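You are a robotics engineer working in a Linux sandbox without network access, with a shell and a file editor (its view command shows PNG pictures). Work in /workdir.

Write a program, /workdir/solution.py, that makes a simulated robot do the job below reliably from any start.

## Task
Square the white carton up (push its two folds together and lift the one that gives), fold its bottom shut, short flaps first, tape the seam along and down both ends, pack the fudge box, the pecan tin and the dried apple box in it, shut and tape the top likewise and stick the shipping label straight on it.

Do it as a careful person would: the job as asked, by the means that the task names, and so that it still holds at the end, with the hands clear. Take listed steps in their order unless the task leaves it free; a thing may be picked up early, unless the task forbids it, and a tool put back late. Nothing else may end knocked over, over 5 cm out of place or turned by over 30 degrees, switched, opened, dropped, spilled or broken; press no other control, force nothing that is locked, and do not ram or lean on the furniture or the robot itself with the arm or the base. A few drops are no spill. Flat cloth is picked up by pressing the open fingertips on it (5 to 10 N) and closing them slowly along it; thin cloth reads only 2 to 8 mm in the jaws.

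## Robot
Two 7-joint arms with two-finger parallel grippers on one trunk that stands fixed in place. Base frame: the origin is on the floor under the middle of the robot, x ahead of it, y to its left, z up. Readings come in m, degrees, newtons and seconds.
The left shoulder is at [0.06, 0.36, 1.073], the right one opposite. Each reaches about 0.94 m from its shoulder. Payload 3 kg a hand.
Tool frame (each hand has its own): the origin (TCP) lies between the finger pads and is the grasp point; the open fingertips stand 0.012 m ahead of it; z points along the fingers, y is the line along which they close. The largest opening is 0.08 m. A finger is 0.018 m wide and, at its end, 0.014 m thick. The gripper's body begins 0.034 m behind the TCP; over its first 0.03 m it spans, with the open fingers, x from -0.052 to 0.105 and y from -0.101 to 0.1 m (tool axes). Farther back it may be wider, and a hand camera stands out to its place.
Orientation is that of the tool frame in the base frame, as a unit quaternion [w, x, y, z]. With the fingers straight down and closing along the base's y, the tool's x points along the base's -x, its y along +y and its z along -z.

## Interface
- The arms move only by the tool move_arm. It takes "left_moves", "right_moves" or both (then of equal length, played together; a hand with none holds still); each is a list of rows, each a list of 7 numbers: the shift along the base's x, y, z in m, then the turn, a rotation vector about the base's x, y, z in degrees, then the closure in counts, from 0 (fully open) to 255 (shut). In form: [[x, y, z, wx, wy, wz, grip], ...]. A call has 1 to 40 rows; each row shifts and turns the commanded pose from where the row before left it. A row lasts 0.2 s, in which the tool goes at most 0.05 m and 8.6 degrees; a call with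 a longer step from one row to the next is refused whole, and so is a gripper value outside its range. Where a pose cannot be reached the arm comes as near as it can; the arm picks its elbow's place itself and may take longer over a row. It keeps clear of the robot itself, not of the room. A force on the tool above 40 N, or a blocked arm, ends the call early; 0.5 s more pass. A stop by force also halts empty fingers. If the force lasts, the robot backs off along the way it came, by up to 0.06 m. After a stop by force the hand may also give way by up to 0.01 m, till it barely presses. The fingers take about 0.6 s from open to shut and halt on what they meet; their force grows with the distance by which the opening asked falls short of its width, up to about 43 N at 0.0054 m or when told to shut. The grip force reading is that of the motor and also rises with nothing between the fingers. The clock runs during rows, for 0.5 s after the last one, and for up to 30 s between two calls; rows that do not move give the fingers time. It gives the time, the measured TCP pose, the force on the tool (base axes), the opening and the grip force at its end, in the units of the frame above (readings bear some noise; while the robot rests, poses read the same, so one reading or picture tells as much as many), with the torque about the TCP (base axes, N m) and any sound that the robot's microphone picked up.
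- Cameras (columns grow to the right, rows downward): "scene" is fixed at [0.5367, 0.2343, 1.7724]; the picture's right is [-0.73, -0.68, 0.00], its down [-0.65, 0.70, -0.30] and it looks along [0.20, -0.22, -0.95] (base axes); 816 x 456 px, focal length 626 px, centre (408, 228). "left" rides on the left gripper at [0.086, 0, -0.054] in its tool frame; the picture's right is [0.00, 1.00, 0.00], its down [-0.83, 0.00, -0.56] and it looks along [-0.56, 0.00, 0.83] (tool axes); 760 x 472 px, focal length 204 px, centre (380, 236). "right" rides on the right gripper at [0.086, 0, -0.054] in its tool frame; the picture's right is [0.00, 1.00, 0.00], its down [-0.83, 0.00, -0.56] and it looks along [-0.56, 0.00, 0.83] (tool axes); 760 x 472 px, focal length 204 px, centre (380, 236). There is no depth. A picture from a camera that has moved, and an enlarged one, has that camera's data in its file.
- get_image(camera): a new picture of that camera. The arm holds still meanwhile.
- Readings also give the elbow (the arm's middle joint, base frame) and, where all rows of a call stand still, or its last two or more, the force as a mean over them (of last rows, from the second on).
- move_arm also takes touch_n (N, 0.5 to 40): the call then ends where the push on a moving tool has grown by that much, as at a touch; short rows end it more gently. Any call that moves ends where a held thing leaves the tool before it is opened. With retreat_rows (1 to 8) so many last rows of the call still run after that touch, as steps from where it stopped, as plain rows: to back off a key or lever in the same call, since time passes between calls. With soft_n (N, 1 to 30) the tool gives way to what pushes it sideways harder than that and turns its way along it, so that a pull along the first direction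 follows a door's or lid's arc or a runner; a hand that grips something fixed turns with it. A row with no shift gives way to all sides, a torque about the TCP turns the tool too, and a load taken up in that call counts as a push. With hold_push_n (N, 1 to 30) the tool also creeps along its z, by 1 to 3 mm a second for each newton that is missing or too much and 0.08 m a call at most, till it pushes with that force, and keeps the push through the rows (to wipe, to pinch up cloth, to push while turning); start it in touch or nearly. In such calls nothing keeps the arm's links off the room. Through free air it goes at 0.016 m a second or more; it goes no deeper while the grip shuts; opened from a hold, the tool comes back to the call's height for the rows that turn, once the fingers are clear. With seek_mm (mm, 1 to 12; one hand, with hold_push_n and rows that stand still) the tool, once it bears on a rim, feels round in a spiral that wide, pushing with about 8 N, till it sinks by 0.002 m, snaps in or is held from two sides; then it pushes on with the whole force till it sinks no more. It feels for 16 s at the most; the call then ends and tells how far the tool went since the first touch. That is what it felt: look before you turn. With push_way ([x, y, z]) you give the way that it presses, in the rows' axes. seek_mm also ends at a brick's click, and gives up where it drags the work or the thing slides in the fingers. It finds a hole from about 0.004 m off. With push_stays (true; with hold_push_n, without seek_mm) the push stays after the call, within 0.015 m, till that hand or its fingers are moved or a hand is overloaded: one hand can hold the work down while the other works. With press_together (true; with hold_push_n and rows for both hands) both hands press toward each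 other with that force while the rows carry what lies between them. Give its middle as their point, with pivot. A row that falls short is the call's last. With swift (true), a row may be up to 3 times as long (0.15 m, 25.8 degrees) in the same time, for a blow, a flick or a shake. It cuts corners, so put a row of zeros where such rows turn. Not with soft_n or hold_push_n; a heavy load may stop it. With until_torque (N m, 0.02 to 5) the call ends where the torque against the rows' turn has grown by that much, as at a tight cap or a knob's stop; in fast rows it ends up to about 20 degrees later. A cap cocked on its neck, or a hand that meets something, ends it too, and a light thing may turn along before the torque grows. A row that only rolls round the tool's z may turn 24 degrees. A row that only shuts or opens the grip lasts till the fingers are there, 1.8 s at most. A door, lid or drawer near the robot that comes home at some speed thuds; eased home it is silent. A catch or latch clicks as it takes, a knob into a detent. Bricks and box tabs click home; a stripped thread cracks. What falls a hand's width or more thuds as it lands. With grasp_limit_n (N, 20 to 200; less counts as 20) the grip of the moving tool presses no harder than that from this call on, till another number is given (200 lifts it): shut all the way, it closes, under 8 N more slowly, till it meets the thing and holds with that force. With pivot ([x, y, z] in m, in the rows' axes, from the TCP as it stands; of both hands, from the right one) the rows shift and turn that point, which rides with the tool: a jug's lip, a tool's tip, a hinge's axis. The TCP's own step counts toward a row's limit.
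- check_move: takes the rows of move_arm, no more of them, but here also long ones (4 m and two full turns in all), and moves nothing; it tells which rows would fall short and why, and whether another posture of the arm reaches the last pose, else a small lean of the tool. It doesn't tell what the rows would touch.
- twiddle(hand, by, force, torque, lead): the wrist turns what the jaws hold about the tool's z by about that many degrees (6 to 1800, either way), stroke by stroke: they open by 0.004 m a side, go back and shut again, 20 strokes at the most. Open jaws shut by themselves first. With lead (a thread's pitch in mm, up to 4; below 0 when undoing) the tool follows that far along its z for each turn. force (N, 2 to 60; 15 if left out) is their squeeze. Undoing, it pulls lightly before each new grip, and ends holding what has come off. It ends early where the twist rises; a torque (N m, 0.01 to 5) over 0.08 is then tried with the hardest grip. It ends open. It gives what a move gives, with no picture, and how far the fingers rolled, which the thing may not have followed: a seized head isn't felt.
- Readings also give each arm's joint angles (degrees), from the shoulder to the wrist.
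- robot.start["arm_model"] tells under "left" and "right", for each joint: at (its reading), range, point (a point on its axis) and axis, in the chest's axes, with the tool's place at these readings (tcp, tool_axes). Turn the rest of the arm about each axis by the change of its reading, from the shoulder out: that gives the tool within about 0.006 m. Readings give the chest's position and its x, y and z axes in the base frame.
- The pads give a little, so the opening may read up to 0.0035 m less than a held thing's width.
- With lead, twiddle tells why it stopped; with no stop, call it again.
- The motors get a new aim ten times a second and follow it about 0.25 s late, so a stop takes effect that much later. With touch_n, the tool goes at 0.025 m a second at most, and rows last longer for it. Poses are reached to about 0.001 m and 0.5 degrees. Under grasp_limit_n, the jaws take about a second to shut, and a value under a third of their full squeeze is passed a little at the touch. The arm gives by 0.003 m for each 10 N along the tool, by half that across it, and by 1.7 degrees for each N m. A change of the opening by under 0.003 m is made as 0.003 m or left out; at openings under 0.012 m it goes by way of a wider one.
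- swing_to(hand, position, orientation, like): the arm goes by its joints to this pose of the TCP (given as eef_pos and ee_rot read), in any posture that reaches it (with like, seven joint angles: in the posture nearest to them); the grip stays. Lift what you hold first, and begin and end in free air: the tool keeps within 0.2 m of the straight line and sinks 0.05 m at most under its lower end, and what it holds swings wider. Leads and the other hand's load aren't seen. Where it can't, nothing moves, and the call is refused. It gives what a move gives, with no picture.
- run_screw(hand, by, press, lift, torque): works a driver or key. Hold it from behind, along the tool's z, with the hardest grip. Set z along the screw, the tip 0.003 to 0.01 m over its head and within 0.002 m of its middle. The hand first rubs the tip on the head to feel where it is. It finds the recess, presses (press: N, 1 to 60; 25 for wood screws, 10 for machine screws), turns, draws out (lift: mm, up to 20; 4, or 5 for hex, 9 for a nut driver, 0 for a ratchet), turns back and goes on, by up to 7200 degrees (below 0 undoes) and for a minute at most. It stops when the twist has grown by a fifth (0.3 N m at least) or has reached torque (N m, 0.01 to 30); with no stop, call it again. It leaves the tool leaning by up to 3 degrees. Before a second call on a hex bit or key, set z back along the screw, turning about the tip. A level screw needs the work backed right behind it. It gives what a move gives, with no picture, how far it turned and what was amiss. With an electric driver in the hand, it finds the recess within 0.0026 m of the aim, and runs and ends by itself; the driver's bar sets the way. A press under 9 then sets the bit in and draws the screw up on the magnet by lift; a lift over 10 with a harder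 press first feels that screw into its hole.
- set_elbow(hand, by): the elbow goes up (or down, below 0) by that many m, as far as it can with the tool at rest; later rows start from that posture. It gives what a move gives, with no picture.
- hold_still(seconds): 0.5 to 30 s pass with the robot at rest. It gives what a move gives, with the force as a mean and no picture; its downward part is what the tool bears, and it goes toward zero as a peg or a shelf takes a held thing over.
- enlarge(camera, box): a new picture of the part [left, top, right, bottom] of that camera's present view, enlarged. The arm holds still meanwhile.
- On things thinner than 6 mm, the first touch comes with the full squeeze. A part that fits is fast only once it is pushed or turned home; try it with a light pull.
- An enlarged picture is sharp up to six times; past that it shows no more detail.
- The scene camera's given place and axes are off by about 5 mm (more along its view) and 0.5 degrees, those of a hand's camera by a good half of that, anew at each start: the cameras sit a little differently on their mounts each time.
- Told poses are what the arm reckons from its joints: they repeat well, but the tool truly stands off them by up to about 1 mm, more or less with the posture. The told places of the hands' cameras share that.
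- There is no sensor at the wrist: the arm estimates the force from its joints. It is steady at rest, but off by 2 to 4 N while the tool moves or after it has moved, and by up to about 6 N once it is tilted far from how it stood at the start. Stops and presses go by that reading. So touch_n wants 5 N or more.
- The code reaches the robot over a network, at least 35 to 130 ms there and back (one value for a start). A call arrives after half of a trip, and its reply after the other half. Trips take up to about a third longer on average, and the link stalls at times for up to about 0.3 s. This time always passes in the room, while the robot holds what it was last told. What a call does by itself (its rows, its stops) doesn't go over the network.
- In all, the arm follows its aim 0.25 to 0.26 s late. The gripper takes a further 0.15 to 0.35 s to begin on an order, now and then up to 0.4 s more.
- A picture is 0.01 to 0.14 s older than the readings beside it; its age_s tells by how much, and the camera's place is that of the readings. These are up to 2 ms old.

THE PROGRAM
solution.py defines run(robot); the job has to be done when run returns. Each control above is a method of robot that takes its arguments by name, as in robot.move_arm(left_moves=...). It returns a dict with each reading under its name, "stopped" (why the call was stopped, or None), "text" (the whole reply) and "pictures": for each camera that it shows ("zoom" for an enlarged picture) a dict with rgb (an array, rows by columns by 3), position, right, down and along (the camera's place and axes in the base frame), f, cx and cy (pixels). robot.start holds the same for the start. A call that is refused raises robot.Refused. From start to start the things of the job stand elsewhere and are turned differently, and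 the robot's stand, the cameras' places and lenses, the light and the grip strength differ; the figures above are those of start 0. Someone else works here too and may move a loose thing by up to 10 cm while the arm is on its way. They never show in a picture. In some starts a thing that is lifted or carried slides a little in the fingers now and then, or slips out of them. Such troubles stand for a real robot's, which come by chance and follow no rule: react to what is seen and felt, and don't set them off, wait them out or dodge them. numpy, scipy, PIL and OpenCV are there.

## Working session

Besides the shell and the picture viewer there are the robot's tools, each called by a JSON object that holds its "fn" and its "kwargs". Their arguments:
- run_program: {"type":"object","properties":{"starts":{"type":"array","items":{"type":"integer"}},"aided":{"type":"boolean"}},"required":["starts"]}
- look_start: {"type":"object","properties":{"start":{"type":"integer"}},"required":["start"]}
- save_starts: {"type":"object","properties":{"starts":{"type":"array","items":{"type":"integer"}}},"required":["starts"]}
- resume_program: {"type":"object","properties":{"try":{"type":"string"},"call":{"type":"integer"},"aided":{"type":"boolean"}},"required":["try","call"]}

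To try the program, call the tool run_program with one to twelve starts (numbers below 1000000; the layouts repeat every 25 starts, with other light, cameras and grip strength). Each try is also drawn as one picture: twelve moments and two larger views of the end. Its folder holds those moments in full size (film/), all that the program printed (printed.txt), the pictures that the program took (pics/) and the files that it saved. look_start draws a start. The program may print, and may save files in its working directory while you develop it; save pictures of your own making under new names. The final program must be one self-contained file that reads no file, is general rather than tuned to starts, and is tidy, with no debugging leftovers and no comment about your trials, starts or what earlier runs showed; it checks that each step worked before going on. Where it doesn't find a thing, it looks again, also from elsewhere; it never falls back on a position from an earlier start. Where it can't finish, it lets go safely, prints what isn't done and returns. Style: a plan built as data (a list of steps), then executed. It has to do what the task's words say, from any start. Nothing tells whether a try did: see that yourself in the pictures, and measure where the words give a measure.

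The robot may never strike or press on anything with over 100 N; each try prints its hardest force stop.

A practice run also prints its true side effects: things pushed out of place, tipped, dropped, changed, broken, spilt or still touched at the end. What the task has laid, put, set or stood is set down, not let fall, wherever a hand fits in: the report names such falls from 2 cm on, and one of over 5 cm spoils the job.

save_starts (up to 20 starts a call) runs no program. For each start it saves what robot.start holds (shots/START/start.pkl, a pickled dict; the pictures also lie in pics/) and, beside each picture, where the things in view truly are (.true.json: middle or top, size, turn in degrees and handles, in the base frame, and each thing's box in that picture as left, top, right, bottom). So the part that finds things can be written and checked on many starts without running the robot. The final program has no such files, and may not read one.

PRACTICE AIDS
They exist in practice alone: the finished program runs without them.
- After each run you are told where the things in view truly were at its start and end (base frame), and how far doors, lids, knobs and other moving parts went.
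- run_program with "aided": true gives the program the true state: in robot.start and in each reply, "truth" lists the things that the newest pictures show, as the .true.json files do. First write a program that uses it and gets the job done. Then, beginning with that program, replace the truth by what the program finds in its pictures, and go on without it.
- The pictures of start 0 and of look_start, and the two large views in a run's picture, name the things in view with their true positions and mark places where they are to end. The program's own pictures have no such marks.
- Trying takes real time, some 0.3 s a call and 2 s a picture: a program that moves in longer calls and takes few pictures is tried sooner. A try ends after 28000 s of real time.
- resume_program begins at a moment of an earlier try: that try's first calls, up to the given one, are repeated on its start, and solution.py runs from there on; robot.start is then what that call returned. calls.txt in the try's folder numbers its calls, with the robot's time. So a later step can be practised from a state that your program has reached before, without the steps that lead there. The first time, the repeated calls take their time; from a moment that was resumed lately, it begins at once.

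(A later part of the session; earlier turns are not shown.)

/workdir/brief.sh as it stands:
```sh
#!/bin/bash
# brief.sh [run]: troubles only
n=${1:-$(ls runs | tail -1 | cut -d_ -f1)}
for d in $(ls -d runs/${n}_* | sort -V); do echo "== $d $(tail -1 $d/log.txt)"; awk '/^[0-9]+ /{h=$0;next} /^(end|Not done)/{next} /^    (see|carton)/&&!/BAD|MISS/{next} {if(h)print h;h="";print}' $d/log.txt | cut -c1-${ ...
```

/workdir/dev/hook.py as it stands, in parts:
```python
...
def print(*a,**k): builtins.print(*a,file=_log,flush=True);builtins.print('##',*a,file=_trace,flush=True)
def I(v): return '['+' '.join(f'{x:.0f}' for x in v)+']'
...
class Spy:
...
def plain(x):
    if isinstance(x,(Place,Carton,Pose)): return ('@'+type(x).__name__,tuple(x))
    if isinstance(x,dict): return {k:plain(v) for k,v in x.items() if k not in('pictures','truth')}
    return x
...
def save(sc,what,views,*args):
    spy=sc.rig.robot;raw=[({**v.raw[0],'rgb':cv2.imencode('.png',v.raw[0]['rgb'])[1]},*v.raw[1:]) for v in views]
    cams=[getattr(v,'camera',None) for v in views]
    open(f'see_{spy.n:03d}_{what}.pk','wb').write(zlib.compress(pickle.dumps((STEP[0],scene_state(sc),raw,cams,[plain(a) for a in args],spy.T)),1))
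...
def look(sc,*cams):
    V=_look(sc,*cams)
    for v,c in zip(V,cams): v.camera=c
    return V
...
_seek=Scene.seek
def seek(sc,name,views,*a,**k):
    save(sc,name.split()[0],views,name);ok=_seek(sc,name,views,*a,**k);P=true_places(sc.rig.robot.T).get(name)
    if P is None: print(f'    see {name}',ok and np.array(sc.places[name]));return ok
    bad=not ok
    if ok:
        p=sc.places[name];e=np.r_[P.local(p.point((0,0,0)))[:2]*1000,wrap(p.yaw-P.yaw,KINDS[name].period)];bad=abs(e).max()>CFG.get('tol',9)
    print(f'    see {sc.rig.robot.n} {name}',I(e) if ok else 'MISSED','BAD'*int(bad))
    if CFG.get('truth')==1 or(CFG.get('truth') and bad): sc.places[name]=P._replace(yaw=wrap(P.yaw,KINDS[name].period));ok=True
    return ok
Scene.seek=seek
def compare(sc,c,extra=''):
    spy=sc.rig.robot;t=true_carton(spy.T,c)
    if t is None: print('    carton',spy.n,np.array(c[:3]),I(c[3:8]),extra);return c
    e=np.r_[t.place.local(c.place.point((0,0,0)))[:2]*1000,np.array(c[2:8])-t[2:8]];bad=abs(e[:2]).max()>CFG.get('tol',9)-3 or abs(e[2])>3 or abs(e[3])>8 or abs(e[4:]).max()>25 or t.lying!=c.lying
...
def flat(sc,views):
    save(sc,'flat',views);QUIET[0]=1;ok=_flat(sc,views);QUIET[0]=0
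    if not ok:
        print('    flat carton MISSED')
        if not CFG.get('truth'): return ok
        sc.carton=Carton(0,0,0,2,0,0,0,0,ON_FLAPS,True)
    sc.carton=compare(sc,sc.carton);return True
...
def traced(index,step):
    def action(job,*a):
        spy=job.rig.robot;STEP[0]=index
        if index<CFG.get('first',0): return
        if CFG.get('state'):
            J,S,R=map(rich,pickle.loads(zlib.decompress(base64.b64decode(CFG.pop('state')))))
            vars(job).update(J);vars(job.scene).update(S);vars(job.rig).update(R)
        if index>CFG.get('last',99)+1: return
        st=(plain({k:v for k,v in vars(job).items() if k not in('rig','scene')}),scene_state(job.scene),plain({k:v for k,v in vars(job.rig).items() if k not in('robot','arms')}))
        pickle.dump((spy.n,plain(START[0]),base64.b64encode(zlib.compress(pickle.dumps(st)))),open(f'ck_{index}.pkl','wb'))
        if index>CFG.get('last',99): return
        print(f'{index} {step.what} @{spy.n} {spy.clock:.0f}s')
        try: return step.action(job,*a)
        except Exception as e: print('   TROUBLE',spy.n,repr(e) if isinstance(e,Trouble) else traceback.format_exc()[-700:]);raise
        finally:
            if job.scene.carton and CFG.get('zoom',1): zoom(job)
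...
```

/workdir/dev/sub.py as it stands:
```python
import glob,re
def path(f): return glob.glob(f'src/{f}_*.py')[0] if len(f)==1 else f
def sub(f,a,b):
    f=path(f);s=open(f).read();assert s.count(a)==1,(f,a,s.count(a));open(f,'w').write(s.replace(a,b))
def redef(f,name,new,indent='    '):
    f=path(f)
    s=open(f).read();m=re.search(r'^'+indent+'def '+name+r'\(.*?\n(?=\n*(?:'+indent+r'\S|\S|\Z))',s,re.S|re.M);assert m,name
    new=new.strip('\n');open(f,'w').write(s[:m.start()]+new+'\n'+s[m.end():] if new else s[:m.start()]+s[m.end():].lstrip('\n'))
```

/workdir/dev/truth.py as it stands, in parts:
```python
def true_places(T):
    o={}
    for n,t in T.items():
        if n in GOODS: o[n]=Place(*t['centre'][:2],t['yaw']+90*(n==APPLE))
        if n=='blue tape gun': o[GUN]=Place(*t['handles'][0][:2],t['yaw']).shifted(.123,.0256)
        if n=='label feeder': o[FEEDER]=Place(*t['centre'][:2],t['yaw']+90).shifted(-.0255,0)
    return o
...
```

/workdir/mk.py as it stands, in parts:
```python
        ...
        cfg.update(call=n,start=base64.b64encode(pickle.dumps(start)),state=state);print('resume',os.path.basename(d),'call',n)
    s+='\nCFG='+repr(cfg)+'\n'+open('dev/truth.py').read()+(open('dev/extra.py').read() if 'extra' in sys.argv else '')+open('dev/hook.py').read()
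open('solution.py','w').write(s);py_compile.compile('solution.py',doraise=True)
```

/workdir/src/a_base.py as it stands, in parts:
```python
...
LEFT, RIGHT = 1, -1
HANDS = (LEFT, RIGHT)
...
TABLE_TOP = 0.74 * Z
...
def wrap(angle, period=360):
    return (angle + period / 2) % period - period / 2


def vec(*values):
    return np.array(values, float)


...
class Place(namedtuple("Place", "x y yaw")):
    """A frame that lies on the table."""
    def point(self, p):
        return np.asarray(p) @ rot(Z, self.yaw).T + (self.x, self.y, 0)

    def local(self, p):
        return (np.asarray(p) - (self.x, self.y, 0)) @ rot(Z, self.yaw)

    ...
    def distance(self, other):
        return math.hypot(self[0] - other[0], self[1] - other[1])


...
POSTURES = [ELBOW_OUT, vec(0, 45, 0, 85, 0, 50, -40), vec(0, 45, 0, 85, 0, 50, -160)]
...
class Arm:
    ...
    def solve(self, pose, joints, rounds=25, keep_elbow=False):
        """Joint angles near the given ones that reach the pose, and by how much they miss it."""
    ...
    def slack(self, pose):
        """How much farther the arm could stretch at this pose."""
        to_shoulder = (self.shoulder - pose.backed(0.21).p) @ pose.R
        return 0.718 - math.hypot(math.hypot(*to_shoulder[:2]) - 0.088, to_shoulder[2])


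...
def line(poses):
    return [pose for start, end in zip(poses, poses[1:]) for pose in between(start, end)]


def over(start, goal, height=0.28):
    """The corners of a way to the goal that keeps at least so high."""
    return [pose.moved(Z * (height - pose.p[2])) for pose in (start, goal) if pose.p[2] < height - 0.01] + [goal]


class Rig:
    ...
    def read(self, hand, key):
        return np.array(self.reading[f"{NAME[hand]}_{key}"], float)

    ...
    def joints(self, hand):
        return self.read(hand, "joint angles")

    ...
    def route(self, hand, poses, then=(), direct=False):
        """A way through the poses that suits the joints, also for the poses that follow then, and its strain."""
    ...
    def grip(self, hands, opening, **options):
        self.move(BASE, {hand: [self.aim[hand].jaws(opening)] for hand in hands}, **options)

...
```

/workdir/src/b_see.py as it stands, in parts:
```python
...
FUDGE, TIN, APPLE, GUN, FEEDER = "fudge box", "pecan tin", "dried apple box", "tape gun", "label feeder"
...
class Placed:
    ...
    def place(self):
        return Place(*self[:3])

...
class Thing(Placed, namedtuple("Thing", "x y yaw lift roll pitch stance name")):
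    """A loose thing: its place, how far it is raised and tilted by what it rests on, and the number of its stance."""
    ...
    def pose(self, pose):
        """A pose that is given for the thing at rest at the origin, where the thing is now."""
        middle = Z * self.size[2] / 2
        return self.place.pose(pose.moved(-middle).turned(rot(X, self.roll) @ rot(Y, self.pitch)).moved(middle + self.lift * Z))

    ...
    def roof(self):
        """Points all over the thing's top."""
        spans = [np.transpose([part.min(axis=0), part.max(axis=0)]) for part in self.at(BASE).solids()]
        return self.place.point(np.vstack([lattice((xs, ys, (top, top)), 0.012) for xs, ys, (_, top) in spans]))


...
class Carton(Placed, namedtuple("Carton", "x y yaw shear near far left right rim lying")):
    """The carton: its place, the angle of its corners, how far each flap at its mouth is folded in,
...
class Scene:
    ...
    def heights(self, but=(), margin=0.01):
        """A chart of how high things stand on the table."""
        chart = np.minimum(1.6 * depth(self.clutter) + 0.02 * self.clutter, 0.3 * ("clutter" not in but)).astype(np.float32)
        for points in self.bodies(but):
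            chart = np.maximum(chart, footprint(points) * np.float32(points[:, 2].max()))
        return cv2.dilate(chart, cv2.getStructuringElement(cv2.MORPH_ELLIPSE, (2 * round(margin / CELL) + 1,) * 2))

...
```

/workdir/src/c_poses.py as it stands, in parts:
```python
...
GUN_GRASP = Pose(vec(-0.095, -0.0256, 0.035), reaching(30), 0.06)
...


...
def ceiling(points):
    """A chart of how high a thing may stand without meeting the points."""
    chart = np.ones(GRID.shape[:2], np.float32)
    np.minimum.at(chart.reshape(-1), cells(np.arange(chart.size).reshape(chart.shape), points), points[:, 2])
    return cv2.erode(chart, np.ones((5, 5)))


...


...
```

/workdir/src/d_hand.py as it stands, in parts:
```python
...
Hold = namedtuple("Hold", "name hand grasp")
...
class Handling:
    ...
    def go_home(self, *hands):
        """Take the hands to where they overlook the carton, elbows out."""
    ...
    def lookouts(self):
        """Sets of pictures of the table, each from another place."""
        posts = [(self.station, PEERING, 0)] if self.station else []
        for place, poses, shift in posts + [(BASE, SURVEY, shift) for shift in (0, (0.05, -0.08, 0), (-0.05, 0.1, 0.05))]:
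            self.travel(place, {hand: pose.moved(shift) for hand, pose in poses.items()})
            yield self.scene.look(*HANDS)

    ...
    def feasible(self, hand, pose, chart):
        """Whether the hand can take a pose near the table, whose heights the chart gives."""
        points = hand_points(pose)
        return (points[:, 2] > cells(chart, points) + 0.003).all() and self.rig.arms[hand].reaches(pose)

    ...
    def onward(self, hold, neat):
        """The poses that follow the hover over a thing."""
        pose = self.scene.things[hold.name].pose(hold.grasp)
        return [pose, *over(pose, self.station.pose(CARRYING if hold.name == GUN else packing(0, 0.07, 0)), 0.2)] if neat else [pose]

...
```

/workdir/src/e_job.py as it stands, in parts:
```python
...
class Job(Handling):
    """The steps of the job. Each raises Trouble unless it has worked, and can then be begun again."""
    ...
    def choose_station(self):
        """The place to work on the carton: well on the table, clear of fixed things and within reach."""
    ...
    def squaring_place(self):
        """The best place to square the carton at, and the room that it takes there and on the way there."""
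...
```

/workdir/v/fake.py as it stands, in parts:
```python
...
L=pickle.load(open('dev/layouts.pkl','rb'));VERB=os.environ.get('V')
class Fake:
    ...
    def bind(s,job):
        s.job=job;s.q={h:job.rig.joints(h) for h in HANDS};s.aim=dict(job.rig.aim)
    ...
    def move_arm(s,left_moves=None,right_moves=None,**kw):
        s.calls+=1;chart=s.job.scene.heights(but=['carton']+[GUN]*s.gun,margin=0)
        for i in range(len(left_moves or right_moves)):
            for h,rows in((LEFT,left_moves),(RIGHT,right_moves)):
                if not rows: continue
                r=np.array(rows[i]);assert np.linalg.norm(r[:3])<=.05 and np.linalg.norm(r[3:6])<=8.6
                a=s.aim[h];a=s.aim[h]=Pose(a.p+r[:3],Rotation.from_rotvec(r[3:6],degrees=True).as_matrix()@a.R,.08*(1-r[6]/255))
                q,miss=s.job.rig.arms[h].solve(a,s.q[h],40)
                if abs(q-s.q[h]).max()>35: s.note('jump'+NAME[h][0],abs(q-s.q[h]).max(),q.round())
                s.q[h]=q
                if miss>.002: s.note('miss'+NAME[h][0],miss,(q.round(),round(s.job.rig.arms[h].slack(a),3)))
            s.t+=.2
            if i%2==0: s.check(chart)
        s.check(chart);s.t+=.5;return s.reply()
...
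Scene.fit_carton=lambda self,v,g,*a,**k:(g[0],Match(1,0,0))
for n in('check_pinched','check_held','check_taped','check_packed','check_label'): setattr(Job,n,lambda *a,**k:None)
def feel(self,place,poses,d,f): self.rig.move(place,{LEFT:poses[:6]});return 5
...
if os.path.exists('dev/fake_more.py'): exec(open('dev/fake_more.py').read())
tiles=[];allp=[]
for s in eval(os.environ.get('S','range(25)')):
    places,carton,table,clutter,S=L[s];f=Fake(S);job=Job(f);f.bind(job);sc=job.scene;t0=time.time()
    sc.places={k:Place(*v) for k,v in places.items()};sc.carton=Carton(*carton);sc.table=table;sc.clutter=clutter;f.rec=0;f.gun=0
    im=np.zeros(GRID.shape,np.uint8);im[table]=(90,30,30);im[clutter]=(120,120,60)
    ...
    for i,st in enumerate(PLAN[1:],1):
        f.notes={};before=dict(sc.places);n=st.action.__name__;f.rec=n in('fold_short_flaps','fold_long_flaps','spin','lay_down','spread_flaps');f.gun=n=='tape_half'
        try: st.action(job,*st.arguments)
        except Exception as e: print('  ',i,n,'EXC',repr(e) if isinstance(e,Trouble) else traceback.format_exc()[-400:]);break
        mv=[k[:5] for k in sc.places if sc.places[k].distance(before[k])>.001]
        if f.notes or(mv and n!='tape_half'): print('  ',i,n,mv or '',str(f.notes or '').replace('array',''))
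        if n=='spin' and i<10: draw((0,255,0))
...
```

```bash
        """Whether the last look showed tape on that half of the seam and down that end of the carton."""
        carton, view = self.scene.carton, self.views[side]
        strips = [block((-0.01, 0.01), side * sweep(0.01, 0.1, 0.01), [carton.rim + 0.002]),
                  block((-0.008, 0, 0.008), [side * END], carton.rim - sweep(0.012, 0.036, 0.006))]
        return all(np.isin(view.sample(view.colours, carton.place.point([strip])), (YELLOW, ORANGE)).mean() > 0.7 for strip in strips)

    def hold_shut(self):
        """Bring both long flaps down with the right hand and press the carton onto the table."""
        rig, carton = self.rig, self.scene.carton
        place, rim, ajar = carton.place, carton.rim, min(carton.near, carton.far) < 75
        rig.fly(place, {RIGHT: [holding(rim, 0.1, OPEN, 0.04), holding(rim, 0.07, OPEN)]})
        if ajar:
            rig.move(place, {RIGHT: [holding(rim, 0.03, OPEN), holding(rim, 0.012, 0.05)]}, 0.005)
            place = self.observe(carton._replace(near=78, far=78), hands=[LEFT]).place
        rig.move(place, {RIGHT: [holding(rim, 0.01, 0.03)]}, 0.004 if ajar else 0.02)
        rig.move(place, {RIGHT: [holding(rim, -0.003, 0.03)]}, 0.003)
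        if ajar and rig.give(RIGHT)[2] > 0.0085:
            raise Trouble("the long flaps have caught on each other")
        rig.shift(RIGHT, float(np.clip(rig.give(RIGHT)[2] - 0.009, -0.005, 0.005)) * Z, 0.003)
        self.observe(self.scene.carton._replace(near=90, far=90, left=90, right=90), hands=[LEFT])
''')
sub('e','''        raise Trouble("the roller has not met the carton")''','''        return -1''')
redef('e','tape_half','''
    def tape_half(self, last=False):
        """Hold the flaps shut, tape the left half of the seam and the left end, and put the gun down."""
        rig, scene, room = self.rig, self.scene, self.station.point(WORK_ROOM)
        if not self.taped(LEFT):
            self.make_handy(GUN)
            self.hold_shut()
            hold = self.approach(GUN, neat=True)
            spot = self.gun_home if last and self.gun_fits_home() else scene.things[GUN].place
            if not last and pokes(scene.things[GUN].roof(), ceiling(room)):
                spot = self.free_spot(hold, NOWHERE)
            self.take(hold)
            self.carry(self.station.pose(CARRYING))
            self.roll_tape()
            rig.shift(RIGHT, 0.07 * Z, 0.01)
            self.go_home(RIGHT)
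            self.set_down(spot)
            self.observe()
            if not self.taped(LEFT):
                raise Trouble("the tape has not stuck")
        if not last:
            self.make_handy(GUN, room)

    def gun_fits_home(self):
        chart, gun = self.scene.heights(but=[GUN, "clutter"], margin=0), Thing.flat(GUN, self.gun_home)
        return not cells(chart, gun.roof()).any() and self.feasible(LEFT, gun.pose(GUN_GRASP), chart)

    def return_gun(self):
        gun = self.scene.things[GUN]
        if (self.gun_home.distance(gun) > 0.03 or abs(wrap(gun.yaw - self.gun_home.yaw)) > 15) and self.gun_fits_home():
            self.make_handy(GUN)
            self.take(self.approach(GUN, neat=True))
            self.set_down(self.gun_home)
            self.observe()
''')
sub('e','def roll_tape(self, grasp):','def roll_tape(self):')
sub('e','return rolling(grasp, y, rim + z, slant)','return rolling(y, rim + z, slant)')
sub('e','''        rig.limber(LEFT, place, [at(-0.008, 0.012, 38), at(0.106, 0.012, 50), at(0.125, -0.045, 65), at(0.13, -0.045, 28), at(0.17, -0.045, 28)])
''','''        course = [(-0.008, 0.012, 38), (0.106, 0.012, 50), (0.125, -0.045, 65), (0.13, -0.045, 28), (0.17, -0.045, 28), (0.25, 0.1, 30)]
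        rig.limber(LEFT, [place.pose(at(*stage)) for stage in course] + [self.station.pose(CARRYING)])
''')
redef('e','pack','''
    def slot(self, thing):
        """The hand's pose for letting go of a thing low in the carton, clear of what is in it, and how the thing then lies."""
        (_, width, height), place = thing.size, self.scene.carton.place
        chart, choices = self.scene.heights(but=[thing.name, "carton", "clutter"], margin=0), []
        for y, dip in SLOTS:
            lands = y + height * sin(dip)
            packed = thing.resting(place.shifted(packing(y, 0, dip).p[0], lands))
            under = np.maximum(cells(chart, packed.roof()), FLOOR)
            touching = under.max() + height * cos(dip) + width / 2 * abs(sin(dip))
            points = hand_points(place.pose(packing(y, 0, dip).jaws(width + 0.012)))
            z = max(touching + 0.003 * (dip == 0), 0.047 if dip else 0.071, (cells(chart, points) - points[:, 2]).max() + 0.003)
            cost = 30 * (z - touching) + 200 * max(0, under.max() + height - 0.087) + (under < under.max() - 0.005).mean()
            choices.append((cost + 0.01 * abs(dip) + 5 * abs(lands - PACKING_ORDER[thing.name]), y, z, dip, packed._replace(lift=under.max())))
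        _, y, z, dip, packed = min(choices)
        return packing(y, z, dip), packed

    def pack(self, name):
        rig, scene = self.rig, self.scene
        if scene.carton.holds(scene.things[name]):
            return
        self.make_handy(name)
        self.take(self.approach(name, neat=True))
        (down, packed), place, hand = self.slot(scene.things[name]), scene.carton.place, self.held.hand
        above = down.moved((0.13 + packed.size[2] - down.p[2]) * Z)
        self.carry(place.pose(above))
        rig.move(place, {hand: [down.moved(0.02 * Z)]}, 0.02)
        rig.move(place, {hand: [down]}, 0.005)
        loose = down.jaws(packed.size[1] + 0.012)
        rig.grip([hand], loose.w)
        self.held, scene.things[name] = None, packed
        rig.move(place, {hand: [loose.moved(lift * Z) for lift in (0.015, 0.22 - down.p[2])]}, 0.03)
        if not scene.carton.holds(self.sight(name, hand)):
            raise Trouble(f"the {name} is not in the carton")
        self.observe()
''')
redef('e','label','''
    def label(self):
        rig, scene = self.rig, self.scene
        self.travel(scene.things[FEEDER].place, {RIGHT: peeling(-0.04, 0.14, OPEN)})
        feeder = self.sight(FEEDER, RIGHT).place
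        rig.move(feeder, {RIGHT: [peeling(-0.02, 0, 0.024)]}, 0.03)
        rig.move(feeder, {RIGHT: [peeling(0.001, 0, 0.024)]}, 0.005)
        rig.grip([RIGHT], 0, grasp_limit_n=200)
        rig.move(feeder, {RIGHT: [peeling(x, z, 0) for x, z in ((-0.01, 0.013), (-0.03, 0.043), (-0.05, 0.083))]}, 0.007)
        place = scene.carton.place.shifted(-0.03, 0.015, 90)
        lid = ON_BOTTOM + 0.0015
        self.travel(place, {RIGHT: nipping(-0.035, lid + 0.1, 35, 0)})
        rig.move(place, {RIGHT: [nipping(x, lid + z, 35, 0) for x, z in ((-0.035, 0.078), (-0.055, 0.05), (-0.062, 0.03), (-0.065, 0.02))]}, 0.004)

        def dab(x, z, opening=0.035):
            return tip_at(vec(x, 0, lid + z), rot(Z, -90) @ lean(LEFT, 40), -PAD, opening)

        rig.fly(place, {LEFT: [dab(0.06, 0.1), dab(0.025, 0.02)]})
        rig.move(place, {LEFT: [dab(0.025, -0.003), dab(0.025, 0.008), dab(-0.005, 0.008), dab(-0.005, -0.003)]}, 0.005)
        rig.move(place, {RIGHT: [nipping(-0.065, lid + 0.024, 35, 0.016)]})
        rig.move(place, {RIGHT: [nipping(-0.1, lid + 0.024, 35, 0.016)]}, 0.003)
        rig.move(place, {RIGHT: [nipping(-0.2, lid + 0.1, 35, 0.016)]}, 0.03)
        self.go_home(RIGHT)
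        for opening, xs in ((0.04, sweep(-0.005, -0.07, 0.022)), (0.004, sweep(-0.07, 0.03, 0.025))):
            rig.move(place, {LEFT: [dab(x, z, opening) for x in xs for z in (0.012, 0.012, -0.003, -0.003, 0.012)]}, 0.013)
        self.observe()
''')
open('src/f_run.py','w').write('''

# A step that fails is begun again from so many steps back.
Step = namedtuple("Step", "what action arguments back", defaults=[(), 0])
PLAN = [
    Step("find the things", Job.survey),
    Step("make room", Job.clear_table),
    Step("square the carton up", Job.square_up, back=1),
    Step("stand it bottom up", Job.stand_up),
    Step("fold the bottom's short flaps", Job.fold_short_flaps),
    Step("fold the bottom's long flaps", Job.fold_long_flaps, back=1),
    Step("tape one half of the bottom", Job.tape_half),
    Step("turn the carton round", Job.spin),
    Step("tape the other half of the bottom", Job.tape_half),
    Step("lay the carton on its side", Job.lay_down),
    Step("stand it on its bottom", Job.stand_up),
    Step("spread the top's short flaps", Job.spread_short_flaps),
    Step("spread the top's long flaps", Job.spread_long_flaps),
    *(Step(f"pack the {name}", Job.pack, (name,)) for name in PACKING_ORDER),
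    Step("fold the top's short flaps", Job.fold_short_flaps),
    Step("fold the top's long flaps", Job.fold_long_flaps, back=1),
    Step("tape one half of the top", Job.tape_half),
    Step("turn the carton round again", Job.spin),
    Step("tape the other half of the top", Job.tape_half, (True,)),
    Step("put the tape gun back", Job.return_gun),
    Step("stick the label on", Job.label),
]
ATTEMPTS = 4


def run(robot):
    job, index, failures, upset = Job(robot), 0, Counter(), False
    while index < len(PLAN):
        step = PLAN[index]
        try:
            if upset:
                job.recover()
            step.action(job, *step.arguments)
            index, upset = index + 1, False
        except (Trouble, robot.Refused) as trouble:
            print(f"Could not {step.what}: {trouble}.")
            job.let_go()
            failures[index] += 1
            if failures[index] == ATTEMPTS:
                print("Not done: " + "; ".join(later.what for later in PLAN[index:]) + ".")
                return
            index, upset = index - step.back, True
    print("The carton is packed, taped and labelled.")
''')
# poses
sub('c','''FOLD = (LENGTH''','''PEERING = {side: Pose(vec(0, side * 0.18, 0.3), lean(side, 40), OPEN) for side in HANDS}
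SQUARE = 72
FOLD = (LENGTH''')
sub('c','''PACKING_TILT = 12
# Where each of the goods goes: along the carton, the height it stands on, and how the hand dips in sideways.
SLOTS = {FUDGE: (-0.037, 0.005, -20), TIN: (0.04, 0.009, 0), APPLE: (-0.05, 0.044, 0)}
''','''CARRYING = Place(0.08, 0.38, -60).pose(GUN_GRASP.jaws(0).moved(0.28 * Z))
PACKING_TILT, FLOOR = 12, 0.005
# Where along the carton each of the goods had best lie, and where the hand fits in, upright or dipped sideways.
PACKING_ORDER = {FUDGE: -0.05, TIN: 0.04, APPLE: -0.05}
SLOTS = [(y, 0) for y in sweep(-0.05, 0.05, 0.01)] + [(side * y, side * 20) for side in HANDS for y in (0.037, 0.046, 0.055)]
''')
sub('c','''def squaring(''','''def grasps(thing, neat):
    """Poses for taking a thing that rests at the origin, best first."""
    if thing.name == GUN:
        others = [GUN_GRASP._replace(R=rot(X, roll) @ rot(Z, turn) @ reaching(tilt))
                  for roll in (0, 12, -12) for turn, tilt in ((0, 15), (0, 0), (180, 0), (180, 20))]
        return [GUN_GRASP] + others * (not neat)
    length, width, height = thing.size
    slants = [(PACKING_TILT, 0, 0)] if neat else [
        (tilt, roll, offset) for roll in (0, 12, -12, 22, -22, 30, -30) for tilt in (PACKING_TILT, 0, 25, 38, -12, 50)
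        for offset in sorted({0, min(0, width - length) / 2, max(0, length - width) / 2}, key=abs)]
    turns = sorted(range(0, 360, max(15, thing.period)), key=lambda turn: abs(wrap(thing.yaw + turn + 20)))
    return [Pose(vec(offset, 0, height - (0 if neat else 0.005)), rot(X, roll) @ reaching(tilt), min(width + 0.022, OPEN)).turned(rot(Z, turn))
            for tilt, roll, offset in slants for turn in turns]


def hovering(pose):
    return pose.moved(0.11 * Z).jaws(OPEN)


def packing(y, z, dip):
    return Pose(vec(-0.014, y, z), rot(X, dip) @ reaching(PACKING_TILT), 0)


def squaring(''')
sub('c','def nudging(side, rim, angle, half, offset, gap=0):','def nudging(rim, half, offset, side, angle, gap=0, lift=0):')
sub('c','Z * (rim - 0.022 - tips','Z * (rim + lift - 0.022 - tips')
sub('c','def rolling(grasp, y, z, slant):','def rolling(y, z, slant):')
sub('c','return grasp.jaws(0).moved(-ROLLER)','return GUN_GRASP.jaws(0).moved(-ROLLER)')
sub('c','''HAND_POINTS = ''','''def peeling(x, z, opening):
    """The jaws at the free edge of the label on its feeder, shifted by x and z."""
    return nipping(LABEL[0, 0] + x, LABEL[0, 2] + 0.007 + z, 38, opening)


HAND_POINTS = ''')
sub('c','''# How low the carton''','''def pokes(points, limit):
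    """Whether any of the points stands higher than the chart allows."""
    return (cells(limit, points) < points[..., 2] + 0.003).any(axis=-1)


LID = lattice(((-SIDE, SIDE), (-END, END), (ON_BOTTOM, ON_BOTTOM)), 0.015)
# How low the carton''')
# seeing
sub('b','''BODY = {name''','''LOOSE = (*GOODS, GUN)
BODY = {name''')
sub('b','''    def pose(self, pose):
        """A pose that''','''    @property
    def askew(self):
        return bool(self.roll or self.pitch)

    def resting(self, place):
        return self.at(place, lift=0, roll=0, pitch=0)

    def turned_to(self, yaw):
        """The same thing, told by another of the turns in which it looks alike."""
        roll, pitch, _ = rot(Z, self.yaw - yaw) @ (self.roll, self.pitch, 0)
        return self._replace(yaw=yaw, roll=roll, pitch=pitch)

    def pose(self, pose):
        """A pose that''')
sub('b','(rot(Y, 90), 180)]),','(rot(X, 90), 180)]),')
redef('b','seek','''
    def seek(self, name, views, lost=False):
        """Find a thing in the pictures and note how it lies; tell whether it was found.

        One that is lost may lie anywhere, in any stance and on anything."""
        kind, last = KINDS[name], None if lost else self.things.get(name)
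        ballots = [self.ballots(views, table, name) for _, table in kind.layers]
        outline, lift, found = np.vstack(kind.layers[0][0]), last.lift if last else 0, []
        fallen = lost or bool(last and last.askew)
        for spot in self.peaks(views, ballots[0], lift + 0.8 * outline[:, 2].max(), np.ptp(outline[:, 1]), last):
            around = [Place(*spot, yaw).point(outline + lift * Z) for yaw in range(0, 360, 45)]
            layers = [(solids, [Evidence(view, ballot, around, 0.04) for view, ballot in zip(views, layer)])
                      for (solids, _), layer in zip(kind.layers, ballots)]
            stances = range(len(kind.stances)) if fallen else [last.stance if last else 0]
            thing = max(fit_thing(Thing(*spot, 0, lift, 0, 0, stance, name), layers, fallen) for stance in stances)[1]
            if fallen and not cells(self.heights([name], 0), thing.roof()).any():
                floor = FLOOR * self.carton.holds(thing)
                thing = max(fit_thing(Thing(*thing[:3], floor, 0, 0, stance, name), layers, False) for stance in stances)[1]
            fits = [match(items, thing.solids(solids)) for solids, items in layers]
            if min(fit.pro for fit in fits) > 0.15:
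                found.append((fits[-1].pro - 2 * fits[-1].contra - 1.5 * fits[-1].spill, thing))
        quality, thing = max(found, default=(0, None))
        if quality > 0.05:
            self.things[name] = thing
        return quality > 0.05
''')
sub('c','PACKING_TILT, FLOOR = 12, 0.005','PACKING_TILT = 12')
sub('b','ON_FLAPS, ON_BOTTOM = 0.176, 0.1035','ON_FLAPS, ON_BOTTOM, FLOOR = 0.176, 0.1035, 0.005')
E
python3 - < v/t1.py && python3 mk.py final && python3 -m pyflakes solution.py 2>&1 | head; cat v/mklay.py
```

```text
python3.13: No module named pyflakes
exec(open('src/a_base.py').read()+open('src/b_see.py').read()+open('dev/truth.py').read())
import pickle,json
class R_:
    def __init__(s,S): s.start=S
    def get_image(s,camera): return s.start
L={}
for s in range(25):
    S=pickle.load(open(f'shots/{s}/start.pkl','rb'));T={}
    for c in['scene','left','right']:
        for t in json.load(open(f'shots/{s}/pics/000_{c}.true.json'))['things']: T[t['name']]=t
    P=true_places(T);sc=Scene(Rig(R_(S)));V=sc.look(LEFT,RIGHT,'scene')
    C=np.array([v.sample(v.colours,GRID,HIDDEN) for v in V]);red=((C==RED).sum(0)>=1)&(((C!=RED)&(C!=HIDDEN)).sum(0)==0)&(((C==RED).sum(0)>=2)|(GRID[...,0]>.65))
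    sc.table=footprint(GRID[patches(red,.02,.003)]);c=P.pop('carton');rev=abs(wrap(c.yaw))>90
    sc.carton=Carton(c.x,c.y,wrap(c.yaw,180),178 if rev else 2,0,0,0,0,ON_FLAPS,True);sc.places=P
    if GUN not in P and not sc.seek(GUN,V): sc.places[GUN]=Place(.92,.6,-5)
    sc.chart_clutter(V[2:]);sc.clutter&=GRID[...,0]>.8
    L[s]=({k:tuple(v) for k,v in sc.places.items()},tuple(sc.carton),sc.table,sc.clutter,{k:v for k,v in S.items() if k!='pictures'})
pickle.dump(L,open('dev/layouts.pkl','wb'))
```

```bash
cd /workdir && cat > v/t1.py <<'E'
exec(open('dev/sub.py').read())
f='v/fake.py'
sub(f,"for n in('check_pinched','check_held','check_taped','check_packed','check_label'): setattr(Job,n,lambda *a,**k:None)",
"""Job.check_held=lambda s:None;Job.pinch=lambda s,*h:s.rig.grip(h,0)
Job.taped=lambda s,side:s.tp[side]
_rt=Job.roll_tape
def rt(s): _rt(s);s.tp[LEFT]=True
Job.roll_tape=rt
_ob=Job.observe
def ob(s,*g,**k):
    if s.now=='spin': s.tp[RIGHT]=True
    if s.now in('stand_up','clear_table') and g: g=g[-1:]
    if s.now=='lay_down': g=s.outcomes
    return _ob(s,*g,**k)
Job.observe=ob""")
sub(f,"sc.places={k:Place(*v) for k,v in places.items()};sc.carton=Carton(*carton);","sc.things={k:Thing.flat(k,Place(*v)) for k,v in places.items()};sc.carton=Carton(*carton);sc.carton=sc.carton if sc.carton.shear<90 else sc.carton._replace(shear=2,yaw=sc.carton.yaw-180);")
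sub(f,"before=dict(sc.places);n=st.action.__name__;","""n=job.now=st.action.__name__;job.tp={1:False,-1:False}
        if 'mess' in globals(): mess(job,i,n,st)
        before=dict(sc.things);""")
sub(f,"mv=[k[:5] for k in sc.places if sc.places[k].distance(before[k])>.001]","mv=[k[:5] for k in sc.things if sc.things[k].place.distance(before[k])>.001 and not(n=='pack' and k==st.arguments[0])]")
sub(f,"if f.notes or(mv and n!='tape_half')","if f.notes or mv")
sub(f,"chart=s.job.scene.heights(but=['carton']+[GUN]*s.gun,margin=0)","chart=s.job.scene.heights(but=['carton']+[GUN]*s.gun+list(s.job.held or ())[:1],margin=0)")
f='dev/hook.py'
sub(f,"if isinstance(x,(Place,Carton,Pose)): return ('@'+type(x).__name__,tuple(x))","if isinstance(x,(Place,Carton,Pose,Thing)): return ('@'+type(x).__name__,tuple(x))")
sub(f,"raw=[({**v.raw[0],'rgb'","raw=[({**v.raw[0],'position':v.eye+TABLE_TOP,'rgb'")
sub(f,"if k not in('rig','scene')","if k not in('rig','scene','views','outcomes')")
sub(f,"vars(job.rig).update(R)\n","vars(job.rig).update(R)\n            if step.action in(Job.tape_half,Job.spin): job.views=dict(zip(HANDS,job.scene.look(*HANDS)))\n")
sub(f,"if index<CFG.get('first',0): return","if index<CFG.get('first',0) and CFG.get('state'): return")
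s=open(f).read();a=s.index('def seek(');b=s.index('Scene.seek=seek')
s=s[:a]+'''def seek(sc,name,views,*a,**k):
    save(sc,name.split()[0],views,name);was=sc.things.get(name);ok=_seek(sc,name,views,*a,**k);T=sc.rig.robot.T;P=true_places(T).get(name)
    if P is None: print(f'    see {name}',ok and np.array(sc.things[name][:7]));return ok
    bad=not ok;more=''
    if ok:
        p=sc.things[name];e=np.r_[P.local(p.place.point((0,0,0)))[:2]*1000,wrap(p.yaw-P.yaw,p.period)];bad=abs(e).max()>CFG.get('tol',9)
        if k or any(p[3:7]): more=f'{np.array(p[3:7])}'
    if was and was.place.distance(P)>.015: more+=f' MOVED {I(1000*(np.array(P[:2])-was[:2]))} {wrap(P.yaw-was.yaw,was.period):.0f}'
    if k or bad: t=T['blue tape gun' if name==GUN else name];more+=f" LOST? c{np.array(t['centre'])} size{np.array(t['size'])}"
    print(f'    see {sc.rig.robot.n} {name}',I(e) if ok else 'MISSED','BAD'*int(bad),more)
    if CFG.get('truth')==1 or(CFG.get('truth') and bad and not k): sc.things[name]=Thing.flat(name,P);ok=True
    return ok
'''+s[b:]
open(f,'w').write(s)
sub('brief.sh','!/BAD|MISS/','!/BAD|MISS|MOVED|LOST/')
E
python3 - < v/t1.py && (S='range(0,25,2)' timeout 550 python3 - < v/fake.py > v/o1.txt 2>&1 & S='range(1,25,2)' timeout 550 python3 - < v/fake.py > v/o2.txt 2>&1; wait; cat v/o1.txt v/o2.txt | cut -c1-220)
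```

```text
0 station [0.675 0.125 0.   ] D 0.783
   1 clear_table EXC Trouble('there is no room for the tape gun')
   time 40 calls 13 pics 4 18
2 station [0.6  0.17 0.  ] D 0.757
   1 clear_table EXC Trouble("the dried apple box can't be reached")
4 station [0.67 0.13 0.  ] D 0.782
   1 clear_table ['tape '] 
   2 square_up  {'missl': (0.007, (([-57.,  97.,  71., 127.,   0., -31.,  81.]), 0.257))}
   20 tape_half ['tape '] 
6 station [ 0.655  0.205 -5.   ] D 0.821
   1 clear_table EXC Trouble('there is no room for the tape gun')
8 station [0.67 0.13 0.  ] D 0.782
   1 clear_table EXC Trouble('there is no room for the tape gun')
10 station [0.675 0.065 0.   ] D 0.748
   1 clear_table EXC Trouble('there is no room for the tape gun')
12 station [ 0.68  0.12 -5.  ] D 0.784
   6 tape_half ['tape '] 
   12 spread_long_flaps  {'missl': (0.022, (([ -5.,  93.,   4.,   8.,  65., 103.,  93.]), 0.034))}
   20 tape_half ['tape '] 
14 station [0.635 0.075 0.   ] D 0.721
   1 clear_table ['fudge', 'tape '] 
   2 square_up  {'missl': (0.032, (([-54.,  97.,  70., 128.,  -2., -31.,  84.]), 0.269))}
   20 tape_half ['tape '] {'missl': (0.133, (([-91., -63.,  81., 125., 101.,  54., 117.]), 0.272))}
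   22 label  {'jumpr': (35.003, ([  31.,   11.,  -14.,  118.,  129.,    1., -207.]))}
16 station [0.65  0.165 0.   ] D 0.79
   1 clear_table EXC Trouble('there is no room for the tape gun')
18 station [ 0.655  0.175 10.   ] D 0.8
   1 clear_table EXC Trouble('there is no room for the tape gun')
20 station [ 0.615  0.335 -5.   ] D 0.889
   1 clear_table ['fudge', 'pecan', 'tape '] 
   2 square_up  {'missr': (0.005, (([ 73.,  84., -69.,  48.,  90.,  68., 117.]), 0.013))}
   6 tape_half  {'missl': (0.006, (([-53.,  56.,  35.,  27.,   1., 105.,  84.]), -0.011))}
   8 tape_half  {'missl': (0.006, (([-54.,  57.,  38.,  27.,  -1., 105.,  85.]), -0.011))}
   11 spread_short_flaps  {'jumpr': (42.181, ([ 75.,  64., -56.,  60.,  68.,  68., 117.]))}
   14 pack EXC Trouble("the pecan tin can't be reached")
22 station [0.62  0.195 0.   ] D 0.788
   1 clear_table ['fudge', 'tape '] 
   20 tape_half ['tape '] 
24 station [0.66 0.14 0.  ] D 0.781
   1 clear_table ['fudge', 'tape '] 
   20 tape_half ['tape '] {'missl': (0.088, (([-124.,  -68.,   85.,  108.,   99.,   65.,  117.]), 0.19))}
1 station [0.68 0.12 0.  ] D 0.784
   18 tape_half  {'missl': (0.062, (([ 153.,  -29., -162.,   96.,   32.,   27.,  117.]), 0.098))}
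   20 tape_half  {'missl': (0.062, (([ 153.,  -29., -162.,   96.,   32.,   27.,  117.]), 0.098))}
3 station [0.655 0.13  0.   ] D 0.771
   1 clear_table ['fudge', 'pecan', 'dried'] 
   2 square_up  {'missl': (0.047, (([-72.,  97.,  67., 140.,  -6., -31.,  83.]), 0.327))}
   13 pack EXC Trouble("the fudge box can't be reached")
5 station [0.67  0.085 0.   ] D 0.755
   1 clear_table ['fudge', 'pecan', 'tape '] 
   20 tape_half ['tape '] 
   22 label  {'missr': (0.007, (([ 43.,  53., -36., 120.,  -0., -31., -53.]), 0.226))}
7 station [0.645 0.185 5.   ] D 0.8
   1 clear_table ['fudge', 'pecan', 'tape '] 
   17 fold_long_flaps  {'missr': (0.005, (([ 25.,  59.,  -5.,  78.,  90.,  90., 117.]), 0.08))}
   20 tape_half ['tape '] 
9 station [0.67 0.13 0.  ] D 0.782
   1 clear_table ['tape '] 
   20 tape_half ['tape '] 
11 station [ 0.69  0.14 -5.  ] D 0.804
   1 clear_table EXC Trouble("the tape gun can't be reached")
13 station [0.68 0.18 0.  ] D 0.822
   1 clear_table ['fudge', 'pecan'] 
   2 square_up  {'jumpl': (43.868, ([-76.,  97.,  77., 131.,  31., -18.,  47.]))}
   13 pack  {'missr': (0.013, (([  53.,   60.,  -21.,   34.,   -5.,   91., -141.]), -0.017))}
   14 pack  {'missr': (0.019, (([  50.,   58.,  -10.,   37.,    1.,   76., -136.]), -0.02))}
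   17 fold_long_flaps  {'missr': (0.009, (([ 21.,  59.,  -0.,  77.,  90.,  84., 117.]), 0.076))}
15 station [ 0.665  0.135 -5.   ] D 0.782
   1 clear_table ['fudge', 'pecan', 'tape '] 
   2 square_up  {'jumpl': (38.123, ([-69.,  97.,  77., 134.,  38., -18.,  40.]))}
   20 tape_half ['tape '] 
   22 label  {'jumpr': (41.236, ([  27.,    9.,   -9.,  121.,  127.,    3., -207.]))}
17 station [0.595 0.22  0.   ] D 0.789
   1 clear_table ['fudge', 'pecan'] 
19 station [0.67 0.13 0.  ] D 0.782
   1 clear_table EXC Trouble('there is no room for the tape gun')
21 station [0.655 0.13  0.   ] D 0.771
   1 clear_table EXC Trouble('there is no room for the tape gun')
23 station [  0.65    0.105 -10.   ] D 0.751
   1 clear_table ['pecan', 'tape '] 
   20 tape_half ['tape '] 
```

```bash
cd /workdir && python3 - <<'E'
s=open('v/fake.py').read();open('v/fakelib.py','w').write(s[:s.index('tiles=[];allp=[]')]+'''
def setup(s):
    places,carton,table,clutter,S=L[s];f=Fake(S);job=Job(f);f.bind(job);sc=job.scene
    sc.things={k:Thing.flat(k,Place(*v)) for k,v in places.items()};sc.carton=Carton(*carton);sc.carton=sc.carton if sc.carton.shear<90 else sc.carton._replace(shear=2,yaw=sc.carton.yaw-180)
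    sc.table=table;sc.clutter=clutter;f.rec=0;f.gun=0;job.now='';next(job.lookouts());job.station=job.choose_station();return job,f,sc
''')
E
cat > v/t1.py <<'E'
exec(open('v/fakelib.py').read())
for s in range(25):
    job,f,sc=setup(s);g=sc.things[GUN];p=g.pose(GUN_GRASP);rig=job.rig;hold=Hold(GUN,LEFT,GUN_GRASP);then=job.onward(hold,True)
    def st(): return [round(rig.route(LEFT,over(rig.aim[LEFT],hovering(then[0])),t)[1],1) for t in(then[:1],then)]
    a=st();qa=rig.joints(LEFT).round();job.go_home(*HANDS);b=st()
    print(s,np.array(g[:3]),'loc',job.station.local(p.p)[:2],'feas',int(job.feasible(LEFT,p,sc.heights(but=[GUN],margin=.005))),'slack',round(rig.arms[LEFT].slack(p),3),np.array(a),np.array(b),'pokes',int(pokes(g.roof(),ceiling(job.squaring_place()[1]))),'feeder',np.array(sc.things[FEEDER][:3]).round(2))
print(qa,rig.joints(LEFT).round(),rig.joints(RIGHT).round())
E
python3 - < v/t1.py
```

```text
0 [ 0.773  0.443 -5.   ] loc [0.001 0.301] feas 1 slack 0.251 [3.1 3.1] [0.  5.9] pokes 1 feeder [ 0.82 -0.25  0.  ]
1 [  0.93    0.476 -18.5  ] loc [0.151 0.361] feas 1 slack 0.09 [2.3 2.3] [0.  2.8] pokes 0 feeder [  0.77  -0.2  -19.  ]
2 [ 0.634  0.636 -2.25 ] loc [-0.062  0.444] feas 1 slack 0.316 [2.2 2.2] [1.4 1.4] pokes 1 feeder [ 0.82  0.05 26.  ]
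3 [  0.802   0.653 -23.   ] loc [0.05  0.537] feas 1 slack 0.137 [0 0] [1.4 1.4] pokes 0 feeder [ 0.79 -0.13  0.  ]
4 [  0.857   0.492 -12.   ] loc [0.088 0.357] feas 1 slack 0.161 [2.2 2.2] [0. 3.] pokes 0 feeder [ 0.82 -0.2  -7.  ]
5 [  0.842   0.405 -12.5  ] loc [0.073 0.315] feas 1 slack 0.187 [2.2 2.2] [0.  3.8] pokes 1 feeder [ 0.81 -0.28 -6.  ]
6 [0.737 0.629 8.   ] loc [-0.042  0.384] feas 1 slack 0.24 [2.9 2.9] [0.  4.1] pokes 1 feeder [ 0.86  0.04 29.  ]
7 [  0.774   0.559 -24.   ] loc [0.065 0.385] feas 1 slack 0.201 [0.1 0.1] [1.6 1.6] pokes 1 feeder [  0.85  -0.07 -30.  ]
8 [ 0.878  0.513 -0.25 ] loc [0.112 0.358] feas 1 slack 0.142 [  1.1 154.9] [  0.  140.7] pokes 0 feeder [ 0.79 -0.21 18.  ]
9 [ 0.782  0.542 -6.   ] loc [0.015 0.396] feas 1 slack 0.222 [2.2 2.2] [0.  3.9] pokes 0 feeder [ 0.83 -0.15  1.  ]
10 [  0.939   0.34  -23.   ] loc [0.167 0.288] feas 1 slack 0.091 [ 2.2 10.1] [ 0.  10.5] pokes 1 feeder [  0.77  -0.23 -14.  ]
11 [ 0.92  0.6  -5.  ] loc [0.094 0.453] feas 0 slack 0.079 [ 2.2 27.5] [ 0.  27.5] pokes 0 feeder [ 0.92 -0.13 -8.  ]
12 [  0.955   0.39  -45.   ] loc [0.161 0.334] feas 1 slack 0.037 [0.6 0.6] [2.2 2.2] pokes 0 feeder [  0.8   -0.22 -25.  ]
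13 [  0.876   0.609 -26.   ] loc [0.099 0.448] feas 1 slack 0.087 [0.4 0.4] [2.2 2.2] pokes 0 feeder [  0.87  -0.03 -10.  ]
14 [0.767 0.386 3.   ] loc [0.039 0.28 ] feas 1 slack 0.256 [ 0.1 94.8] [ 0.  94.8] pokes 1 feeder [ 0.77 -0.22 13.  ]
15 [  0.843   0.465 -14.   ] loc [0.05  0.334] feas 1 slack 0.178 [2.2 2.2] [0.  3.2] pokes 1 feeder [ 0.75 -0.21 17.  ]
16 [0.864 0.604 7.   ] loc [0.122 0.402] feas 1 slack 0.134 [  0.2 134. ] [  0.  169.3] pokes 1 feeder [  0.87  -0.05 -16.  ]
17 [  0.672   0.655 -19.   ] loc [-0.022  0.442] feas 1 slack 0.249 [0 0] [0 0] pokes 0 feeder [ 0.86 -0.01 -8.  ]
18 [ 0.684  0.685 12.   ] loc [0.023 0.468] feas 1 slack 0.263 [3.8 3.8] [0.8 7.8] pokes 1 feeder [ 0.9   0.07 12.  ]
19 [ 0.757  0.713 15.25 ] loc [0.002 0.533] feas 1 slack 0.19 [ 2.2 27.5] [ 0.  27.5] pokes 0 feeder [ 0.87 -0.07 16.  ]
20 [  0.795   0.704 -17.   ] loc [0.049 0.378] feas 1 slack 0.129 [0.3 0.3] [2.2 2.2] pokes 1 feeder [  0.75   0.1  -11.  ]
21 [ 0.753  0.598 -4.5  ] loc [0.002 0.45 ] feas 1 slack 0.23 [2.2 2.2] [0.  4.1] pokes 0 feeder [ 0.82 -0.09  2.  ]
22 [  0.774   0.655 -13.5  ] loc [0.056 0.458] feas 1 slack 0.177 [0.9 0.9] [2.2 2.2] pokes 1 feeder [ 0.79 -0.02 -1.  ]
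23 [  0.853   0.321 -18.   ] loc [0.065 0.236] feas 1 slack 0.177 [4.4 4.4] [0.  4.4] pokes 1 feeder [  0.7   -0.25 -13.  ]
24 [0.823 0.586 7.   ] loc [0.072 0.409] feas 1 slack 0.177 [  0.7 133.8] [  0.  133.8] pokes 0 feeder [ 0.87 -0.13  7.  ]
[-15.  20. -13.  81.  34.  96.  61.] [-53.  40.  45.  91.  37.  78.  65.] [-32.  12.  45. 124.  72.  59.  54.]
```

```bash
cd /workdir && cat > v/t1.py <<'E'
exec(open('v/fakelib.py').read())
for s in (8,9,19):
    job,f,sc=setup(s);g=sc.things[GUN];rig=job.rig;hold=Hold(GUN,LEFT,GUN_GRASP);then=job.onward(hold,True);job.go_home(*HANDS);q=rig.joints(LEFT);arm=rig.arms[LEFT]
    print(s)
    for k,p in enumerate(line([rig.aim[LEFT],*over(rig.aim[LEFT],hovering(then[0])),*then])):
        q,m=arm.solve(p,q)
        if k%3==0 or m>.001: print('  ',p.p,I(q),round(m,4))
    for q0 in POSTURES+[vec(40,40,-45,105,-40,60,-150),vec(-60,60,60,90,30,100,60)]:
        q,m=arm.solve(then[0],q0,60);print('  post',I(q),round(m,4))
E
python3 - < v/t1.py; ./brief.sh 054 | cut -c1-200 | grep -E '==|TROU'
```

```text
8
== runs/054_start0 end @6 3s
   TROUBLE 5 Trouble("the fudge box can't be reached")
== runs/054_start8 end @87 173s
   TROUBLE 86 Trouble('the left hand fell short of its aim')
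== runs/054_start10 end @93 171s
   TROUBLE 92 Trouble('a move was stopped (stopped in row 9 (left hand): the held thing left the tool; the commanded pose is now the measured one)')
== runs/054_start16 end @29 75s
   TROUBLE 28 Trouble('the left hand fell short of its aim')
== runs/054_start20 end @74 172s
   TROUBLE 73 Trouble('the left hand fell short of its aim')
== runs/054_start23 end @141 264s
   TROUBLE 140 Trouble('a move was stopped (stopped in row 29 (right hand): the force on the tool passed its limit at 41 N (the readings are from after the stop); the commanded pose is now the measureTraceback (most recent call last):
  File "<stdin>", line 7, in <module>
NameError: name 'I' is not defined
```

```bash
cd /workdir && echo "def I(v): return '['+' '.join(f'{x:.0f}' for x in v)+']'" >> v/fakelib.py && python3 - < v/t1.py
```

```text
8
   [0.725 0.389 0.298] [-50 38 43 91 36 74 72] 0.0
   [0.741 0.416 0.293] [-45 31 37 96 34 60 90] 0.0
   [0.756 0.443 0.288] [-38 26 30 100 28 45 112] 0.0001
   [0.772 0.47  0.283] [33 34 -52 99 61 47 117] 0.0002
   [0.777 0.479 0.282] [48 61 -83 99 90 65 117] 0.0059
   [0.782 0.488 0.28 ] [55 70 -91 101 101 66 117] 0.0697
   [0.782 0.488 0.246] [46 50 -69 101 83 45 117] 0.039
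   [0.782 0.488 0.213] [45 57 -69 101 90 47 117] 0.0158
   [0.782 0.488 0.179] [42 58 -64 100 90 44 117] 0.0091
   [0.782 0.488 0.145] [39 59 -59 98 90 40 117] 0.0029
   [0.782 0.488 0.035] [33 69 -51 92 100 36 112] 0.0
   [0.782 0.488 0.159] [40 58 -61 99 90 42 117] 0.0054
   [0.782 0.488 0.2  ] [44 58 -67 101 90 46 117] 0.0133
   [0.757 0.511 0.229] [42 53 -70 101 83 56 106] 0.0
   [0.719 0.545 0.272] [36 45 -72 100 74 71 84] 0.0
   [0.68  0.579 0.315] [26 40 -71 95 67 86 64] 0.0
  post [4 53 -11 93 65 10 117] 0.0002
  post [-33 55 20 96 -50 5 -157] 0.0001
  post [-20 52 10 100 -5 -0 -191] 0.0
  post [-23 52 12 100 -17 0 -182] 0.0003
  post [4 53 -11 93 65 10 117] 0.0002
9
   [0.717 0.392 0.298] [-51 37 44 92 36 74 70] 0.0
   [0.708 0.429 0.293] [-51 26 39 102 36 61 85] 0.0
   [0.699 0.465 0.288] [-48 18 34 111 34 47 102] 0.0
   [0.69  0.502 0.283] [-18 12 4 117 37 33 117] 0.0003
   [0.685 0.526 0.246] [39 25 -56 119 64 31 112] 0.0
   [0.685 0.526 0.145] [28 35 -44 116 83 28 97] 0.0
   [0.685 0.526 0.035] [21 49 -35 110 101 27 83] 0.0
   [0.685 0.526 0.159] [29 33 -44 117 80 28 99] 0.0001
   [0.683 0.541 0.233] [29 25 -51 115 62 41 97] 0.0
   [0.682 0.564 0.282] [20 25 -50 105 54 61 81] 0.0
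  post [-24 43 16 110 74 -0 85] 0.0002
  post [-45 48 21 112 -63 -4 -156] 0.0002
  post [-38 45 21 120 -7 -8 -205] 0.0003
  post [-40 46 18 117 -37 -7 -178] 0.0
  post [-32 44 24 113 58 -5 97] 0.0002
19
   [0.717 0.4   0.299] [-51 38 43 91 36 75 71] 0.0
   [0.706 0.461 0.294] [-51 28 37 98 34 65 87] 0.0
   [0.696 0.521 0.29 ] [-49 21 31 105 30 54 105] 0.0
   [0.686 0.582 0.286] [-12 16 -12 109 38 44 117] 0.0002
   [0.676 0.643 0.281] [39 46 -78 109 77 53 117] 0.0002
   [0.672 0.663 0.28 ] [41 58 -85 111 90 58 117] 0.0131
   [0.672 0.663 0.246] [40 57 -80 111 90 53 117] 0.0057
   [0.672 0.663 0.213] [38 59 -77 111 93 51 117] 0.0
   [0.672 0.663 0.108] [33 66 -66 108 104 46 110] 0.0
   [0.672 0.663 0.076] [31 68 -63 107 108 45 108] 0.0
   [0.672 0.663 0.2  ] [37 59 -75 111 93 50 116] 0.0
   [0.675 0.638 0.235] [37 54 -78 108 84 62 100] 0.0
   [0.677 0.613 0.269] [34 49 -78 104 76 73 84] 0.0
   [0.68  0.588 0.304] [30 44 -75 97 71 85 68] 0.0
  post [-21 46 1 103 72 2 104] 0.0001
  post [-46 48 12 107 -54 -3 -150] 0.0
  post [-38 46 11 112 -4 -7 -193] 0.0001
  post [-41 47 10 110 -31 -6 -169] 0.0
  post [-28 46 8 105 60 -2 111] 0.0001
```

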